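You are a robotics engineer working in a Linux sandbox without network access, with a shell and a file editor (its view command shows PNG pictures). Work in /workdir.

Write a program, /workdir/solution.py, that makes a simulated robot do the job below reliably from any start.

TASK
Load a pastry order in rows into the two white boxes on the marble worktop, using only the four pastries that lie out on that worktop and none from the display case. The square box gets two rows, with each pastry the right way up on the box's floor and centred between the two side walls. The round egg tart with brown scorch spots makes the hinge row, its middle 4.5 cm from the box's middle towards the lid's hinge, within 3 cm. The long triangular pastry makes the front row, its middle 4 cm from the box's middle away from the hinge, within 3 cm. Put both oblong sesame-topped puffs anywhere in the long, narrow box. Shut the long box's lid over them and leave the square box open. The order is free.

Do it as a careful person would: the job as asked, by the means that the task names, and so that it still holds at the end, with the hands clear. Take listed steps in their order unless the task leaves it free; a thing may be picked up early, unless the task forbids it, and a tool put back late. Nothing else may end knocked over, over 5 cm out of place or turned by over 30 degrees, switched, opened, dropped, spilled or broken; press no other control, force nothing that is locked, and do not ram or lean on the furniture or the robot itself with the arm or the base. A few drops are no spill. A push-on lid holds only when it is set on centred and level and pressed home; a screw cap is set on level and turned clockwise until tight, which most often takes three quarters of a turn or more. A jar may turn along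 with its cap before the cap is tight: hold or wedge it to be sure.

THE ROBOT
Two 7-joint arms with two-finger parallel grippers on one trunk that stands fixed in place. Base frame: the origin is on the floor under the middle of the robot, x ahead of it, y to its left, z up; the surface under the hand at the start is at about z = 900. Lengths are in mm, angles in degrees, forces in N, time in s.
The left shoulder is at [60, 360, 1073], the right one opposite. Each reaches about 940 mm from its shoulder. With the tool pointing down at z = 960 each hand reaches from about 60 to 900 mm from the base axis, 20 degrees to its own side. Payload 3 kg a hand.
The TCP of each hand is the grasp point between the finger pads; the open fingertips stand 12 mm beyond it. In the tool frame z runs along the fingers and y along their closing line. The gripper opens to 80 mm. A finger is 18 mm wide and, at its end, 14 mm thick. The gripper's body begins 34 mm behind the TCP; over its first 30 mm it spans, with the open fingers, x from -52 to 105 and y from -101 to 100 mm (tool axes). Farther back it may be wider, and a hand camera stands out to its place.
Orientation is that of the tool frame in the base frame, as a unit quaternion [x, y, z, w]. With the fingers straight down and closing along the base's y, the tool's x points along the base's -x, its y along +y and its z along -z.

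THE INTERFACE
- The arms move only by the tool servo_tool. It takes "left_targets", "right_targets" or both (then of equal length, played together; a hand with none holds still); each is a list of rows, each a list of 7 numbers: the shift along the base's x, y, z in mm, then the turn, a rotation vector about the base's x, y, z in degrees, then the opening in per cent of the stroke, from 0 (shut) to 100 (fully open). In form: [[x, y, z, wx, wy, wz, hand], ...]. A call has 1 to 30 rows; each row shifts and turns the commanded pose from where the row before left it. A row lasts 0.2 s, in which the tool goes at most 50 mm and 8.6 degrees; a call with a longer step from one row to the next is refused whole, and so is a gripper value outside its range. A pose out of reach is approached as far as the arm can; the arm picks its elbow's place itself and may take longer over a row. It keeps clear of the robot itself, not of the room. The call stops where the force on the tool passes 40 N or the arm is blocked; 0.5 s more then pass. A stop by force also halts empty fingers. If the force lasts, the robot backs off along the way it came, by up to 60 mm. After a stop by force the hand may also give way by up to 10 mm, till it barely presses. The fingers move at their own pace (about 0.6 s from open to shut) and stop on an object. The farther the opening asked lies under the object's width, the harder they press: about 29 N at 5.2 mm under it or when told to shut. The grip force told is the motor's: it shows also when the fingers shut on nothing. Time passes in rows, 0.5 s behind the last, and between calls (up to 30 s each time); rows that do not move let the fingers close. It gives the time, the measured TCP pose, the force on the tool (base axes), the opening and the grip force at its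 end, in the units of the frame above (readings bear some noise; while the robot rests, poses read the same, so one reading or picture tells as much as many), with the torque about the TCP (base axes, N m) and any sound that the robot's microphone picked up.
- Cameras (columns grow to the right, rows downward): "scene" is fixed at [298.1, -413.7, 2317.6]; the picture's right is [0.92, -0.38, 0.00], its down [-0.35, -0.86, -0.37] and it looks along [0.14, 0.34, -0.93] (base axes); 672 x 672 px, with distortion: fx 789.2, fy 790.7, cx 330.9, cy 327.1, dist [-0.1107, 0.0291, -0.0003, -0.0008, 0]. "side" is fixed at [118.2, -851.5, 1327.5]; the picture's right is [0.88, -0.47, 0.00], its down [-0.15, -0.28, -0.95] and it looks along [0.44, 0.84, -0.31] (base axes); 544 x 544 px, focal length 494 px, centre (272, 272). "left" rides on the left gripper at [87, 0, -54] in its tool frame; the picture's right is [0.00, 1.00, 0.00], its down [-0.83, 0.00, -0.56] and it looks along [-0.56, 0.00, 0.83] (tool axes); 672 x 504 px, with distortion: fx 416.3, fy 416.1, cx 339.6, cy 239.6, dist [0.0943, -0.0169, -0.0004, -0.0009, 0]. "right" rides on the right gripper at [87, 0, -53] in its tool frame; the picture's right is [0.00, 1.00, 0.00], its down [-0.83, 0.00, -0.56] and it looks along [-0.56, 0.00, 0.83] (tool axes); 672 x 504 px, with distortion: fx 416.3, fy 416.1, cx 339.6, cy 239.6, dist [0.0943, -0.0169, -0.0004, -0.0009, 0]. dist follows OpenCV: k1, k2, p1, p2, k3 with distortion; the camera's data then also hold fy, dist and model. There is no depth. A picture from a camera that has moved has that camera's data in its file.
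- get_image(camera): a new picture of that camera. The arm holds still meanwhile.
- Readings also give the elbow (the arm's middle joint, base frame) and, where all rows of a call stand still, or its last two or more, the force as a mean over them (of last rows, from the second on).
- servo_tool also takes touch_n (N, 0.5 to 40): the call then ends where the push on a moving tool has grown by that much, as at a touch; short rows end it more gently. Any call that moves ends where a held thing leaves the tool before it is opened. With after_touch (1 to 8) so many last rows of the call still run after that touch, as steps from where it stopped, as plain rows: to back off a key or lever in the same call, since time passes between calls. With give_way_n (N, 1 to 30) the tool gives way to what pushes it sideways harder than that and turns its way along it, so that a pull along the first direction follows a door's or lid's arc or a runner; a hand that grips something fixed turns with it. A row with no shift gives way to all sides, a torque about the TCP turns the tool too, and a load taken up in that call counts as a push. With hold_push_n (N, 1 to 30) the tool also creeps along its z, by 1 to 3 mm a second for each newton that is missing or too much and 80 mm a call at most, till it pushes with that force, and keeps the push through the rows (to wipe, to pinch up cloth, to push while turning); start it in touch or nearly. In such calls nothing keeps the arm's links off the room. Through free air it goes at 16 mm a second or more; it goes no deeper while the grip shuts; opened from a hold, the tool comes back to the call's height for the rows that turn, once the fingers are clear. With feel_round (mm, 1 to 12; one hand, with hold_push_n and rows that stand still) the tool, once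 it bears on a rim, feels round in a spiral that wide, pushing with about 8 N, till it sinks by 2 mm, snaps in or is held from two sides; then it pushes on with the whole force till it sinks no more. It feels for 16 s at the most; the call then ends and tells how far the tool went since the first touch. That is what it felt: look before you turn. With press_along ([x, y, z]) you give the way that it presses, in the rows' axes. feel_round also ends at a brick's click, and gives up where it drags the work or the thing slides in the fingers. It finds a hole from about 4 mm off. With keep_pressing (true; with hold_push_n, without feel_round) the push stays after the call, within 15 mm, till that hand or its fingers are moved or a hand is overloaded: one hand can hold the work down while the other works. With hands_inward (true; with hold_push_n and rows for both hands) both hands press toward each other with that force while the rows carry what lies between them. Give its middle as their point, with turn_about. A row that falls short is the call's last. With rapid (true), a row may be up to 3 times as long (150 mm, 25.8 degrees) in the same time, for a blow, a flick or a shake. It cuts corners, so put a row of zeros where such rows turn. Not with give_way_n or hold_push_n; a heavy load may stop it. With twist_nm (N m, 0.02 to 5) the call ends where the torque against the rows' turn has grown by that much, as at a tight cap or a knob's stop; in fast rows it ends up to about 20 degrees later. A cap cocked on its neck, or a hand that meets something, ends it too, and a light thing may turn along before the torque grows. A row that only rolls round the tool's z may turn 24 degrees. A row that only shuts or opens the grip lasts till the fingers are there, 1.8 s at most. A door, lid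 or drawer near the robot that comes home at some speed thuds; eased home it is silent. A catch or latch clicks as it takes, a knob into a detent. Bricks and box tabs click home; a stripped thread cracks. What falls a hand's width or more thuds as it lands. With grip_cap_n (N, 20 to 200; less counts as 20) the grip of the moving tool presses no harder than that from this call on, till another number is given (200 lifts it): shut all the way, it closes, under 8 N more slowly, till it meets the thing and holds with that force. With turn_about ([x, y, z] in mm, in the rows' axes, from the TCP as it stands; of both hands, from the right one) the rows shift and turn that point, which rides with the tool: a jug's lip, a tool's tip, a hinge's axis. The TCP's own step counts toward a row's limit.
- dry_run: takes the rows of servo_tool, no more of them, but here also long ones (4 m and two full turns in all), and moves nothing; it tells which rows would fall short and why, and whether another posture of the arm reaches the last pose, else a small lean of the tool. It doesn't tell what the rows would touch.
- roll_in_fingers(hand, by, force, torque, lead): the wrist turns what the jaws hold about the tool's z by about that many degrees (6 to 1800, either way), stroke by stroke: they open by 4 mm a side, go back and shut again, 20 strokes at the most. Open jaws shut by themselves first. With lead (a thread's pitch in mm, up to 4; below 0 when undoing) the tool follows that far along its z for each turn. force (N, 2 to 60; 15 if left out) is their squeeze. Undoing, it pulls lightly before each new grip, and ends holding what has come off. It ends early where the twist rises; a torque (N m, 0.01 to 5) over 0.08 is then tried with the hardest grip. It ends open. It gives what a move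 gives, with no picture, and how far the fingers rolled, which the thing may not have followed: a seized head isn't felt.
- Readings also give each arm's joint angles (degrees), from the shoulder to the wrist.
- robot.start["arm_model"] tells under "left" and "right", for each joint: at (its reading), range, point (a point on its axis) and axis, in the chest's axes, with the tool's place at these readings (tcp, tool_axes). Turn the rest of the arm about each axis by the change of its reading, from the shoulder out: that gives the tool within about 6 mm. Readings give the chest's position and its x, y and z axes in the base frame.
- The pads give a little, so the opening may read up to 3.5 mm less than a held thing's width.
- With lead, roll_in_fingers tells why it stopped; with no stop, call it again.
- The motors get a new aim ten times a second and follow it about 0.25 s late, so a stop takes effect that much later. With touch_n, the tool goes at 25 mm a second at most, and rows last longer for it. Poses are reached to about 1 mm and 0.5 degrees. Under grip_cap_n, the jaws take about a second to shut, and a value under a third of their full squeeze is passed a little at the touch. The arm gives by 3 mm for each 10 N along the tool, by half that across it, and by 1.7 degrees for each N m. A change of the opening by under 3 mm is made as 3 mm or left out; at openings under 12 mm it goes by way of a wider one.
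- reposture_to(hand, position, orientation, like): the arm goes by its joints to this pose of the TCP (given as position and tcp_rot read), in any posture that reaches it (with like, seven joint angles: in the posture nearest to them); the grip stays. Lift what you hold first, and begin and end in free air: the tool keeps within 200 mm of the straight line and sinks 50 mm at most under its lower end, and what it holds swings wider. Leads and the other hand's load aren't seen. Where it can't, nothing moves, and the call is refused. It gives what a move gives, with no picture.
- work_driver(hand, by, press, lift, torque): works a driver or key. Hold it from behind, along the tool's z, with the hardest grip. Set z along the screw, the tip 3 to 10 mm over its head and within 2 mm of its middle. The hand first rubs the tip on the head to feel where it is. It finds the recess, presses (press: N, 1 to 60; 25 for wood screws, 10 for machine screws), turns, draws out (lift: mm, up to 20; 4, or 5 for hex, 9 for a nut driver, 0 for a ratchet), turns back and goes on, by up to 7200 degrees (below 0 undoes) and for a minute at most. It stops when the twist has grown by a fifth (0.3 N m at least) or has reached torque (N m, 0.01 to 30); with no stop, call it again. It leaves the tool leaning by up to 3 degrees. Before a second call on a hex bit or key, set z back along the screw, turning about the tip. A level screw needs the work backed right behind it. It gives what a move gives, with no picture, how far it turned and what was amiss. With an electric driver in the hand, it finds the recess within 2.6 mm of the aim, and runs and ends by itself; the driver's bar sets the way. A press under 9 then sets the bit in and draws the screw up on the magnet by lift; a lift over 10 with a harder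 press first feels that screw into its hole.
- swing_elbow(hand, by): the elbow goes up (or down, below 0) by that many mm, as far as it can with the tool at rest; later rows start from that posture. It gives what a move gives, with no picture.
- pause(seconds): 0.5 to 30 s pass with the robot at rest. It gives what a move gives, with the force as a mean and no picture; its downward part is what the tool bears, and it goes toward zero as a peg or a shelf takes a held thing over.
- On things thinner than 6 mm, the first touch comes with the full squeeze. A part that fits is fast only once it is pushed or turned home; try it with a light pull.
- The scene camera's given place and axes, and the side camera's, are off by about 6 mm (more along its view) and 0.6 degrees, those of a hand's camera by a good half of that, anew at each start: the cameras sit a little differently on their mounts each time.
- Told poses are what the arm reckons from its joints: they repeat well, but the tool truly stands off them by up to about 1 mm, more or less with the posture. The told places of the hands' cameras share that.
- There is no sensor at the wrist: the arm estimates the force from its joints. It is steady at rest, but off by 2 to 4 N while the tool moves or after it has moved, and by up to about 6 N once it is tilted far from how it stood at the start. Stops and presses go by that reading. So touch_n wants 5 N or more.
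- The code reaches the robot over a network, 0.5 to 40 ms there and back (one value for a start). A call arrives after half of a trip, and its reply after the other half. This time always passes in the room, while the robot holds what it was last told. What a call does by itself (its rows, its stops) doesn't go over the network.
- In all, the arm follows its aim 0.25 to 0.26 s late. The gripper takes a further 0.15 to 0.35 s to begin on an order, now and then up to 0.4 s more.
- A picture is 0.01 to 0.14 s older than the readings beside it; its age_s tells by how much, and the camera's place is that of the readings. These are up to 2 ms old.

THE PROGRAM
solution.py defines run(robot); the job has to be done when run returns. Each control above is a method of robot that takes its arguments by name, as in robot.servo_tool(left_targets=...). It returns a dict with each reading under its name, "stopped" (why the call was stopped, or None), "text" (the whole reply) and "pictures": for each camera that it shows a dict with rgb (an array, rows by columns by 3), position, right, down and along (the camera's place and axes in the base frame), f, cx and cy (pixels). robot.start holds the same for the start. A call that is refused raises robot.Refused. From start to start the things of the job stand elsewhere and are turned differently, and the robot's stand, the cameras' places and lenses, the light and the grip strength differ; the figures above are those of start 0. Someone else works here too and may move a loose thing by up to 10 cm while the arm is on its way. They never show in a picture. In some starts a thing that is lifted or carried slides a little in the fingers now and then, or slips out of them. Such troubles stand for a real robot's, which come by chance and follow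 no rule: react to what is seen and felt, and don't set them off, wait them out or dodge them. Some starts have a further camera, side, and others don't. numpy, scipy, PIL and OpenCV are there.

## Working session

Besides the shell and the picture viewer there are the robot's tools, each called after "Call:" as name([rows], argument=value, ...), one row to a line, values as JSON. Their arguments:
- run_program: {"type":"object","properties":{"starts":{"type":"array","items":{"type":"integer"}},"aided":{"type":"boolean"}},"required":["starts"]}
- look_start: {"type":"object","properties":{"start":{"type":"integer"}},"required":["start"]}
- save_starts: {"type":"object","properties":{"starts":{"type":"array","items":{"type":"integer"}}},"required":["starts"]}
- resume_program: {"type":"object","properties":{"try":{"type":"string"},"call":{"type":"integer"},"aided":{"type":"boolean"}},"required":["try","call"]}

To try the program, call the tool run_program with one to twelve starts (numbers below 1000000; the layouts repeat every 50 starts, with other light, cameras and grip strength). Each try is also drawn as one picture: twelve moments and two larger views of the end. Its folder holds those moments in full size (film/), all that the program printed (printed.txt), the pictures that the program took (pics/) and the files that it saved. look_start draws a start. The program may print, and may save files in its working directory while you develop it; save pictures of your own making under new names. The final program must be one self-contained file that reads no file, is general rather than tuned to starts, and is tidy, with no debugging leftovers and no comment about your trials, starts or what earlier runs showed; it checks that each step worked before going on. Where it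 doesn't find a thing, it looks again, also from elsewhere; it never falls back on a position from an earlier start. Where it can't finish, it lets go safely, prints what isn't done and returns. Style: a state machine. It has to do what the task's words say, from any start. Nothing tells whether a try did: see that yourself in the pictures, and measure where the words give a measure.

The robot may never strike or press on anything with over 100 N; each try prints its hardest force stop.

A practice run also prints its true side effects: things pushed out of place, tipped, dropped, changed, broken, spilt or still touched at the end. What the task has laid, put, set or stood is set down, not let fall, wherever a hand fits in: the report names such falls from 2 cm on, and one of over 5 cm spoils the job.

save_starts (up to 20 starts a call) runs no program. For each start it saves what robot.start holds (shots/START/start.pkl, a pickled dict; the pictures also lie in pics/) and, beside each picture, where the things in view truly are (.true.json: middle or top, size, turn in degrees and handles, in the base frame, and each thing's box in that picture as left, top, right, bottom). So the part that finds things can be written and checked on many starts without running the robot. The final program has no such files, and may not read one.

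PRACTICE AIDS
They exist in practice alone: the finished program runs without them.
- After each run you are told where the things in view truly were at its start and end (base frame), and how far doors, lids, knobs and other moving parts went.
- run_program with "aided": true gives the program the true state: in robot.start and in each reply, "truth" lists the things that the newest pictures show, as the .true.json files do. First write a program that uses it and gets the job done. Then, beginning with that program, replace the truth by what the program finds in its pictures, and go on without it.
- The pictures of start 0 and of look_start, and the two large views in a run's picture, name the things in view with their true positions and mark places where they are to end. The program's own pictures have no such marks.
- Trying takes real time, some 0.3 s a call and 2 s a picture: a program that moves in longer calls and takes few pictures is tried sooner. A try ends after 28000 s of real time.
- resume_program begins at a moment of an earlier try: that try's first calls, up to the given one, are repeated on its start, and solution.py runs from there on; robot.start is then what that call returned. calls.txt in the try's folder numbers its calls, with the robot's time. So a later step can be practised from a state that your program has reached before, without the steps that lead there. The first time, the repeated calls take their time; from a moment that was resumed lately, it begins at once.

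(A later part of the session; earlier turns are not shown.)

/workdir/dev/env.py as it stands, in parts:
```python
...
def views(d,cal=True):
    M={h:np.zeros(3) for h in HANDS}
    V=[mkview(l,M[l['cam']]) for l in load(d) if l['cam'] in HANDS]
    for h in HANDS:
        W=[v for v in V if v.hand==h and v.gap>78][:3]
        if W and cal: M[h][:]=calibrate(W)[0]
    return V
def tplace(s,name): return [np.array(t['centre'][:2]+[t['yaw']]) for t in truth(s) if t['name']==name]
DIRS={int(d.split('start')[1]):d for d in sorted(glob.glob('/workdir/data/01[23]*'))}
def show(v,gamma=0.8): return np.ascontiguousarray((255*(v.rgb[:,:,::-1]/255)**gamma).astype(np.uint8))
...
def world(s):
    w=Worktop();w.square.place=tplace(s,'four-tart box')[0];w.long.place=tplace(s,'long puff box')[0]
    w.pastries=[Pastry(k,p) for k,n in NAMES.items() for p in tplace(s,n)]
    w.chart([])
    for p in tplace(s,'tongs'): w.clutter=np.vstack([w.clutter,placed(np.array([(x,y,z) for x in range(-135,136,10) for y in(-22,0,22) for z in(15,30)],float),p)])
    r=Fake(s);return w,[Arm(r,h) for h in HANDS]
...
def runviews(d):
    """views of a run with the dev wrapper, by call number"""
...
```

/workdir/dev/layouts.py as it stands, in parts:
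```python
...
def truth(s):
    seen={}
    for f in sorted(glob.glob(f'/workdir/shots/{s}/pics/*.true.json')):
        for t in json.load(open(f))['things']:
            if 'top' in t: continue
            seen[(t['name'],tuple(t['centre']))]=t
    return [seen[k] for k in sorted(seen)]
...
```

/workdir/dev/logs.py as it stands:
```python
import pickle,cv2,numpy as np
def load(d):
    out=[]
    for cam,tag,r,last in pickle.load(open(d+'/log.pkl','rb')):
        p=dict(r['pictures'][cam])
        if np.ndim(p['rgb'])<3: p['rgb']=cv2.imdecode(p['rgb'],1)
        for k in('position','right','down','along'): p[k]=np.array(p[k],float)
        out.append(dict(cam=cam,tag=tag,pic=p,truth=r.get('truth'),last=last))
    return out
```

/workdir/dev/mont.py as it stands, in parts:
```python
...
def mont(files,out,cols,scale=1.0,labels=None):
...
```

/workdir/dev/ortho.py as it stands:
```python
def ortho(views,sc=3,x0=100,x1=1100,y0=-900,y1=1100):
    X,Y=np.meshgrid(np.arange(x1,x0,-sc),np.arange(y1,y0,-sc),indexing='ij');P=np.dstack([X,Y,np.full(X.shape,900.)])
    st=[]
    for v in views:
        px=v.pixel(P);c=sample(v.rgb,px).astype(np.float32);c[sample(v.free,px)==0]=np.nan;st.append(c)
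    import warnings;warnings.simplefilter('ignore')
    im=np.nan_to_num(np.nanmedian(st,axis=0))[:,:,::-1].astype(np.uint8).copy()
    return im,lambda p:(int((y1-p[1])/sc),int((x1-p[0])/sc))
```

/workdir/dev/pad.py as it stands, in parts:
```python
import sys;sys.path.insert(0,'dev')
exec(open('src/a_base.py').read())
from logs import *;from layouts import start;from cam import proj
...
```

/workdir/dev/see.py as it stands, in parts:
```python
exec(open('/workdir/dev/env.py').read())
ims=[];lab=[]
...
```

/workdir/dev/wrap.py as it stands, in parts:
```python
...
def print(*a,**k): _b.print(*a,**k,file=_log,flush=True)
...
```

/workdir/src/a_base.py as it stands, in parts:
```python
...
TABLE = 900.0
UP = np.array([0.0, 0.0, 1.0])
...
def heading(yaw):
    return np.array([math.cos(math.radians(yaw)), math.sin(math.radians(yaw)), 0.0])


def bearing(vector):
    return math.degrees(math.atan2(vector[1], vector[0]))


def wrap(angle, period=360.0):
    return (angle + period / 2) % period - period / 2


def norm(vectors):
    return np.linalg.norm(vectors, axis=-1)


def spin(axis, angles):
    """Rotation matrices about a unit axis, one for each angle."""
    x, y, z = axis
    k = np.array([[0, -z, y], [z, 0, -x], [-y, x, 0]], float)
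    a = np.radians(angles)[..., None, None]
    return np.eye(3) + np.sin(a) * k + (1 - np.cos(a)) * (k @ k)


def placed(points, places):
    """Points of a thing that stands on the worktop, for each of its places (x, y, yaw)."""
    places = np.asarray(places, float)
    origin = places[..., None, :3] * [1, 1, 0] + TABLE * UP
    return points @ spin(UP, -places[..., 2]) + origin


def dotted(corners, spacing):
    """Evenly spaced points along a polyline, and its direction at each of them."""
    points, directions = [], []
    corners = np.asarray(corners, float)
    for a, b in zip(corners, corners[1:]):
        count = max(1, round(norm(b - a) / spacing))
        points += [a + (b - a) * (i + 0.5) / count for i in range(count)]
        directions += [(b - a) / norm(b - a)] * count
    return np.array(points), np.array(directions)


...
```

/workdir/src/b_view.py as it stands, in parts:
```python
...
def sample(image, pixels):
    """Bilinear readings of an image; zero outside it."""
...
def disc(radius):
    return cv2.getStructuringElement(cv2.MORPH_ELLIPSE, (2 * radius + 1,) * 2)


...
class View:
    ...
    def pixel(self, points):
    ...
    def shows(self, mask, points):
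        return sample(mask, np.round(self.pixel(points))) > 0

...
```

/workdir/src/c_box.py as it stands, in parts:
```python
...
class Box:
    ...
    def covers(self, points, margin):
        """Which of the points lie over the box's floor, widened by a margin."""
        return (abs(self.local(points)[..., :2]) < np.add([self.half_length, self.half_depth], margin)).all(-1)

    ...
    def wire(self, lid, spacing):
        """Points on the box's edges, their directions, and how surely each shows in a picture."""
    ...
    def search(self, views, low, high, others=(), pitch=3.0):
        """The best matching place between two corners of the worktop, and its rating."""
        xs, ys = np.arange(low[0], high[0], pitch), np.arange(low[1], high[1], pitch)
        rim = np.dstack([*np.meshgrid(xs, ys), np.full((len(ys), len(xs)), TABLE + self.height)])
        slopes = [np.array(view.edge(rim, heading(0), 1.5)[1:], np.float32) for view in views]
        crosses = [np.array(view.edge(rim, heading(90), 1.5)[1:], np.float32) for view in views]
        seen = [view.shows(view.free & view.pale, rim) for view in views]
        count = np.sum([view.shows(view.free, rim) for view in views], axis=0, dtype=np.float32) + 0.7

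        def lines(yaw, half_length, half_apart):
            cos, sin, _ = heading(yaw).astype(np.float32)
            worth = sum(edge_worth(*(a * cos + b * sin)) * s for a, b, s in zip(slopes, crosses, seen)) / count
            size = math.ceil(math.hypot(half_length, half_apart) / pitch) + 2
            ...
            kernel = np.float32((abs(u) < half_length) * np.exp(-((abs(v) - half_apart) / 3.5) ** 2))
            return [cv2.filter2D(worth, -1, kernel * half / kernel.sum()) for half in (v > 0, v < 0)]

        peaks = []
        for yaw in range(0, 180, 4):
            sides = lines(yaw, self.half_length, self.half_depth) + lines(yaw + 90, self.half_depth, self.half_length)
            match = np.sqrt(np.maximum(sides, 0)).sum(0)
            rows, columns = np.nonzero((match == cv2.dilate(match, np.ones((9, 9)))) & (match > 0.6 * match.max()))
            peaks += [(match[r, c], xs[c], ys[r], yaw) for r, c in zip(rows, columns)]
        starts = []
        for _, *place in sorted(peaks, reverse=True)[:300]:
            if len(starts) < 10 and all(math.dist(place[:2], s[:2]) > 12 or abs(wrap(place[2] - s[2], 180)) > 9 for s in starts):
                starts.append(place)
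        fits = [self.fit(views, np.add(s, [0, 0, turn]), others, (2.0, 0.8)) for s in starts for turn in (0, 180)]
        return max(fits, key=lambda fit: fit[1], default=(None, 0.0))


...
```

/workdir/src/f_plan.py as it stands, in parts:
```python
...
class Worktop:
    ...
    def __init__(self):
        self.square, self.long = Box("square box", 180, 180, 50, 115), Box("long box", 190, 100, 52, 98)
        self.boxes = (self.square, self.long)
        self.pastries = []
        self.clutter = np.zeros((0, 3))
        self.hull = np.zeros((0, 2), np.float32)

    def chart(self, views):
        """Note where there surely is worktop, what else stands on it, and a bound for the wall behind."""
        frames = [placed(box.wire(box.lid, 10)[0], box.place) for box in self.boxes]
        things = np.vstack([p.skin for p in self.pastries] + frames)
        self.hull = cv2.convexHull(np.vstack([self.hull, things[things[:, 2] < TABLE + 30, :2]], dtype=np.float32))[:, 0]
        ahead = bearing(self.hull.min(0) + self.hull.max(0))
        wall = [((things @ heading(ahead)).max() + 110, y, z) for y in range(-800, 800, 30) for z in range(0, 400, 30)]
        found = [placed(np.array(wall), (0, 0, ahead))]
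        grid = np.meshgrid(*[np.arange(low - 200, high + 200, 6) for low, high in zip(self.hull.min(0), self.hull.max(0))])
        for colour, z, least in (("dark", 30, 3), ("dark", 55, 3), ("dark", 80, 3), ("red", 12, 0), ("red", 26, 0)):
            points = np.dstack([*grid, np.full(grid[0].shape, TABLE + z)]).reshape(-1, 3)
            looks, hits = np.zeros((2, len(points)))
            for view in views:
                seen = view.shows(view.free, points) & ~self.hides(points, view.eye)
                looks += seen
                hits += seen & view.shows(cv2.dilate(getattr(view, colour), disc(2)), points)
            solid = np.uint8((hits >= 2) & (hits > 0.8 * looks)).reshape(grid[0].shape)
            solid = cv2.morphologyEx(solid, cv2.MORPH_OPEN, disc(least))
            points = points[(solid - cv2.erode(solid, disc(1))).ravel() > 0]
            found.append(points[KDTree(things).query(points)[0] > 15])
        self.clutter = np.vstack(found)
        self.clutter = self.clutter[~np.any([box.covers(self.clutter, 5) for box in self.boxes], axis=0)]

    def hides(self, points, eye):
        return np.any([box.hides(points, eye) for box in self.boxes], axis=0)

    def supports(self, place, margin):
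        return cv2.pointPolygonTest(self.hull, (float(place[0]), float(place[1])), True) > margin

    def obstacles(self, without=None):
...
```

View /tmp/m.png

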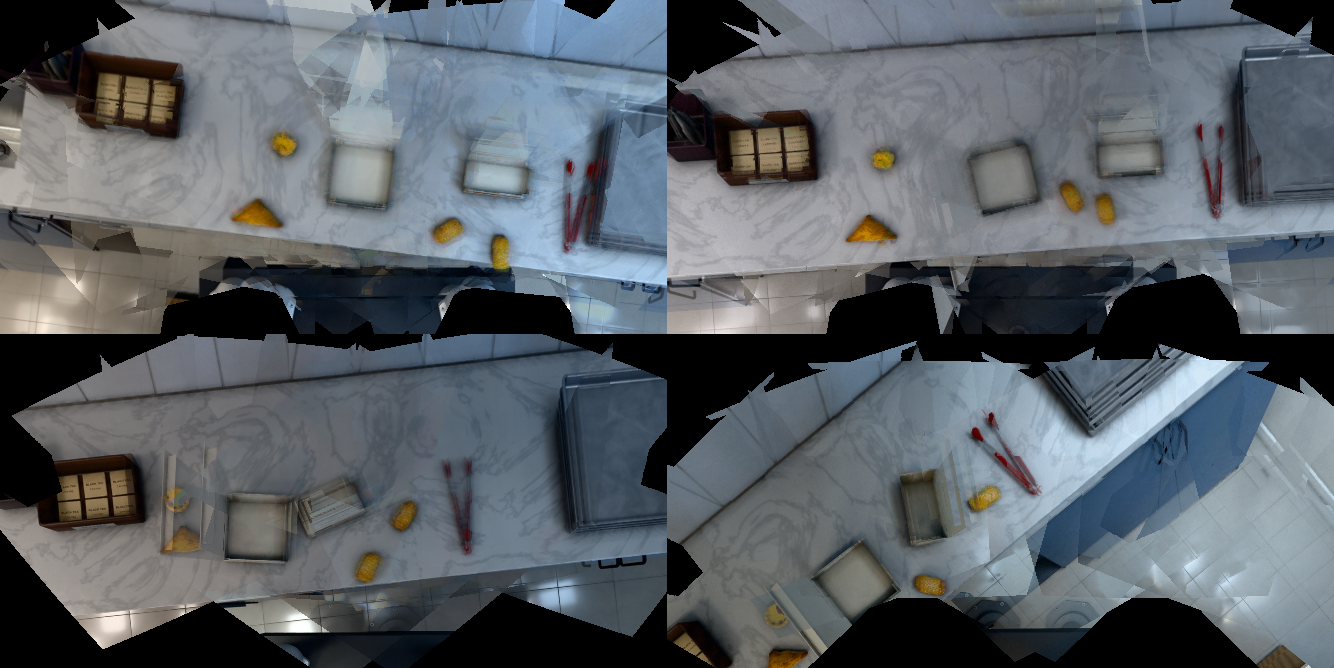

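```bash
cd /workdir && export OMP_NUM_THREADS=1 OPENBLAS_NUM_THREADS=1; cp -r src /tmp/src_018 && python - <<'EOF'
import sys;sys.path.insert(0,'dev');from sub import sub
f='src/f_plan.py'
sub(f,'''        self.hull = np.zeros((0, 2), np.float32)
''','''        self.feet = np.zeros((0, 3))
        self.ahead = 0.0
''')
sub(f,'''    def chart(self, views):
        """Note where there surely is worktop, what else stands on it, and a bound for the wall behind."""
        frames = [placed(box.wire(box.lid, 10)[0], box.place) for box in self.boxes]
        things = np.vstack([p.skin for p in self.pastries] + frames)
        self.hull = cv2.convexHull(np.vstack([self.hull, things[things[:, 2] < TABLE + 30, :2]], dtype=np.float32))[:, 0]
        ahead = bearing(self.hull.min(0) + self.hull.max(0))
        wall = [((things @ heading(ahead)).max() + 110, y, z) for y in range(-800, 800, 30) for z in range(0, 400, 30)]
        found = [placed(np.array(wall), (0, 0, ahead))]
        grid = np.meshgrid(*[np.arange(low - 200, high + 200, 6) for low, high in zip(self.hull.min(0), self.hull.max(0))])
        for colour, z, least in (("dark", 30, 3), ("dark", 55, 3), ("dark", 80, 3), ("red", 12, 0), ("red", 26, 0)):
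            points = np.dstack([*grid, np.full(grid[0].shape, TABLE + z)]).reshape(-1, 3)
''','''    def find_wall(self, views):
        """Direction and distance of the wall, from the dark joint along its foot."""
        grid = level_grid(self.feet.min(0) - 100, self.feet.max(0) + 450, 4, 0)
        dark, looks = np.zeros((2, *grid.shape[:2]))
        for view in views:
            seen = view.shows(view.free, grid)
            dark += seen * np.tanh(sample(cv2.morphologyEx(view.shade, cv2.MORPH_BLACKHAT, disc(5)), view.pixel(grid)) / 0.3)
            looks += seen
        lines = []
        for ahead in bearing(self.feet.min(0) + self.feet.max(0)) + np.arange(-40, 40, 0.4):
            front = (self.feet @ heading(ahead)).min()
            steps = np.maximum((grid @ heading(ahead) - front - 400) // 4, 0).astype(int).ravel()
            profile = np.bincount(steps, dark.ravel()) / (np.bincount(steps, looks.ravel()) + 300)
            contrast = profile[5:-4] - np.maximum(profile[1:-8], profile[9:])
            lines.append((contrast.max(), ahead, front + 422 + 4 * contrast.argmax()))
        return max(lines)[1:]

    def chart(self, views):
        """Note where there surely is worktop, what else stands on it, and the wall behind."""
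        frames = [placed(box.wire(box.lid, 10)[0], box.place) for box in self.boxes]
        things = np.vstack([p.skin for p in self.pastries] + frames)
        self.feet = np.vstack([self.feet, things[things[:, 2] < TABLE + 5]])
        self.ahead, wall = self.find_wall(views)
        wall = max(wall - 15, (things @ heading(self.ahead)).max() + 60)
        found = [placed(np.array([(wall, y, z) for y in range(-800, 800, 30) for z in range(0, 400, 30)]), (0, 0, self.ahead))]
        for colour, z, least in (("dark", 30, 3), ("dark", 55, 3), ("dark", 80, 3), ("red", 12, 0), ("red", 26, 0)):
            grid = level_grid(self.feet.min(0) - 300, self.feet.max(0) + 300, 6, z)
            points = grid.reshape(-1, 3)
''')
sub(f,'.reshape(grid[0].shape)','.reshape(grid.shape[:2])')
sub(f,'''        return cv2.pointPolygonTest(self.hull, (float(place[0]), float(place[1])), True) > margin
''','''        """Whether a place lies, by a margin, within the strip of worktop on which things were seen."""
        feet, spot = (self.feet @ spin(UP, self.ahead))[:, :2], (np.r_[place[:2], 0] @ spin(UP, self.ahead))[:2]
        return (np.minimum(spot - feet.min(0), feet.max(0) - spot) + [0, 130]).min() > margin
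''')
sub('src/a_base.py','''def dotted(''','''def level_grid(low, high, pitch, z):
    """Rows of points between two corners, at a height over the worktop."""
    xs, ys = np.meshgrid(np.arange(low[0], high[0], pitch), np.arange(low[1], high[1], pitch))
    return np.dstack([xs, ys, np.full(xs.shape, TABLE + z)])


def dotted(''')
sub('src/c_box.py','''        xs, ys = np.arange(low[0], high[0], pitch), np.arange(low[1], high[1], pitch)
        rim = np.dstack([*np.meshgrid(xs, ys), np.full((len(ys), len(xs)), TABLE + self.height)])
''','''        rim = level_grid(low, high, pitch, self.height)
''')
sub('src/c_box.py','(match[r, c], xs[c], ys[r], yaw)','(match[r, c], *rim[r, c, :2], yaw)')
sub('dev/env.py','''    w.chart([])
''','''    a=wrap(tplace(s,'curry puff')[0][2]+90,180);w.find_wall=lambda v:(a,(w.feet@heading(a)).min()+520);w.chart([])
''')
EOF
cat > dev/t_chart.py <<'EOF'
exec(open('dev/env.py').read());exec(open('dev/ortho.py').read())
ims=[];lab=[]
for d in sys.argv[1:]:
    if 'start' in d: V=[l() for l in runviews(d).values() if l.tag in('survey','measure')];s=int(d.split('start')[1])%50
    else: s=int(d);V=[v for v in views(DIRS[s]) if v.tcp[2]>1200]
    w,_=world(s);del w.find_wall;t=time.time();w.chart(V);print(s,round(w.ahead,1),round(w.find_wall(V)[1]-(w.feet@heading(w.ahead)).min()),round(time.time()-t,1),end=' | ')
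    im,P=ortho(V,4.2)
    for c in w.clutter: cv2.circle(im,P(c),0,{930:(0,255,0),955:(255,255,0),980:(255,0,255)}.get(int(c[2]),(0,255,255)),-1)
    ims.append(im);lab.append(d)
mont(ims,'/tmp/m.png',4,1,lab)
EOF
python dev/t_chart.py 014_start11 014_start22 1 2 4 6 9 10 13 15 18 19 24 34 37 39
```

```text
11 -7.3 626 4.0 | 22 4.1 570 3.8 | 1 0.2 626 1.3 | 2 2.0 598 1.2 | 4 -2.6 622 1.5 | 6 3.3 558 1.5 | 9 -0.0 618 1.7 | 10 5.9 618 1.3 | 13 2.0 634 1.3 | 15 -4.2 622 1.3 | 18 39.5 614 1.8 | 19 41.1 598 1.4 | 24 -3.4 630 1.4 | 34 -4.3 630 1.5 | 37 -3.0 610 1.3 | 39 -5.6 618 1.6 | 
```

View /tmp/m.png

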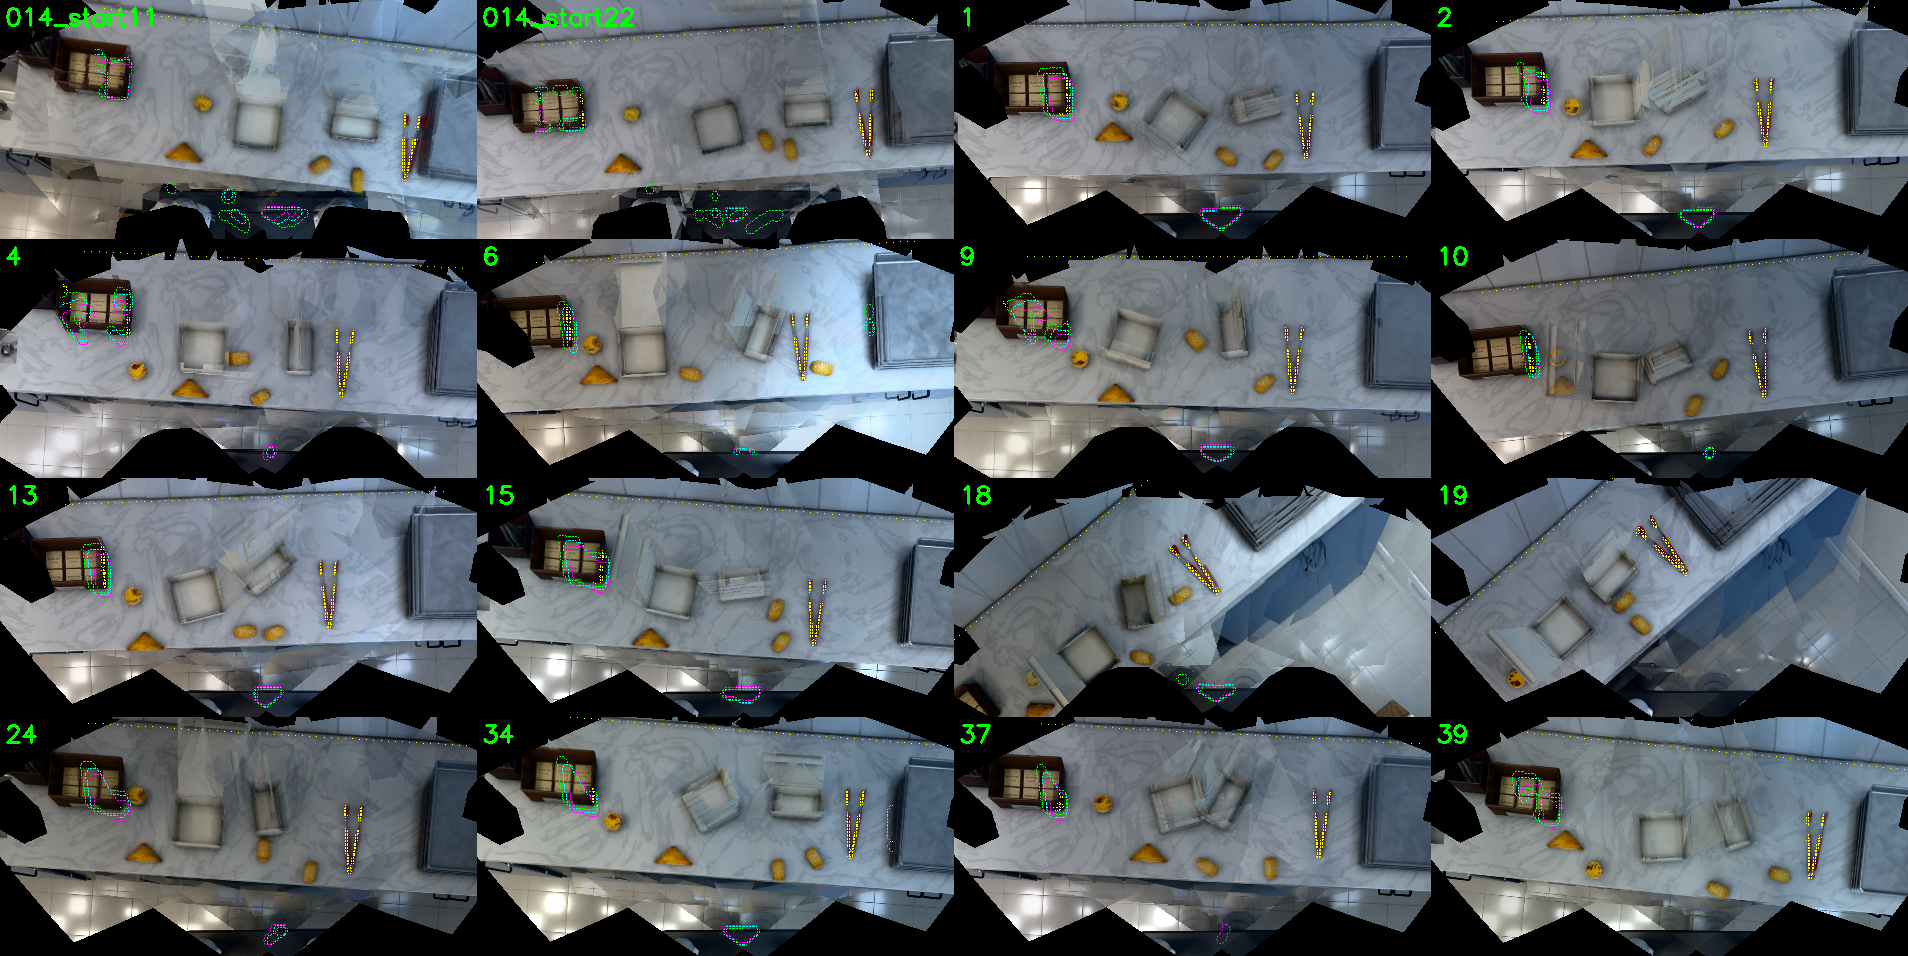

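```bash
cd /workdir && export OMP_NUM_THREADS=1 OPENBLAS_NUM_THREADS=1; python - <<'EOF'
import sys;sys.path.insert(0,'dev');from sub import sub
f='src/f_plan.py'
s=open(f).read()
a=s.index('        for colour, z, least in');b=s.index('    def hides(self, points, eye):')
s=s[:a]+'''        low, high = self.feet.min(0) - 300, self.feet.max(0) + 300
        found += [self.carve(views, [view.dark | view.baked for view in views], level_grid(low, high, 6, z), 3) for z in (30, 55, 80)]
        found += [self.carve(views, [view.red for view in views], level_grid(low, high, 6, z), 0) for z in (12, 26)]
        found = np.vstack(found)
        self.clutter = found[(KDTree(things).query(found)[0] > 15) & ~np.any([box.covers(found, 5) for box in self.boxes], axis=0)
                             & (found @ heading(self.ahead) > (self.feet @ heading(self.ahead)).min() - 40)]

    def carve(self, views, masks, grid, least):
        """The outline of the points that nearly all views show within their masks, less the known pastries."""
        points = grid.reshape(-1, 3)
        looks, hits = np.zeros((2, len(points)))
        for view, mask in zip(views, masks):
            mask = cv2.dilate(mask, disc(2))
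            for pastry in self.pastries:
                cv2.fillConvexPoly(mask, cv2.convexHull(np.int32(view.pixel(pastry.skin).clip(-2000, 2000))), 0)
            seen = view.shows(view.free, points) & ~self.hides(points, view.eye)
            looks += seen
            hits += seen & view.shows(mask, points)
        solid = cv2.morphologyEx(np.uint8((hits >= 2) & (hits > 0.8 * looks)).reshape(grid.shape[:2]), cv2.MORPH_OPEN, disc(least))
        return grid[solid > cv2.erode(solid, disc(1))]

'''+s[b:]
open(f,'w').write(s)
exec(open('dev/env.py').read())
print([t for s in(9,32,39) for t in truth(s) if 'puff' not in t['name'] and 'tart' not in t['name'] and t['name']!='tongs'])
ims=[]
for s in(24,10,6):
    V=[v for v in views(DIRS[s])];w,_=world(s);del w.find_wall;w.chart([v for v in V if v.tcp[2]>1200])
    c=w.clutter[(w.clutter[:,1]>400)&np.isin(w.clutter[:,2],(930,955,980))&(w.clutter[:,0]<860)]
    V.sort(key=lambda v:-v.shows(v.free,c).mean()*(1.2-abs(v.frame[2,2])*0)/norm(v.eye-c.mean(0)))
    for v in V[:2]:
        im=show(v,.6)
        for p,q in zip(c,v.pixel(c)): cv2.circle(im,tuple(np.int32(q.clip(-999,999))),1,{930:(0,255,0),955:(255,255,0),980:(255,0,255)}[int(p[2])],-1)
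        ims.append(im)
mont(ims,'/tmp/m.png',3,0.8)
EOF
```

```text
[{'name': 'tea bag sachet', 'centre': [724.0, 678.0, 910.0], 'size': [66.0, 70.0, 5.0], 'yaw': -92.0, 'tilt': 0, 'foot_top_z': [908.0, 913.0]}, {'name': 'tea bag sachet', 'centre': [678.0, 647.0, 910.0], 'size': [66.0, 70.0, 5.0], 'yaw': -91.0, 'tilt': 0, 'foot_top_z': [908.0, 913.0]}, {'name': 'tea bag sachet', 'centre': [721.0, 626.0, 910.0], 'size': [66.0, 70.0, 5.0], 'yaw': -96.0, 'tilt': 0, 'foot_top_z': [908.0, 913.0]}]
```

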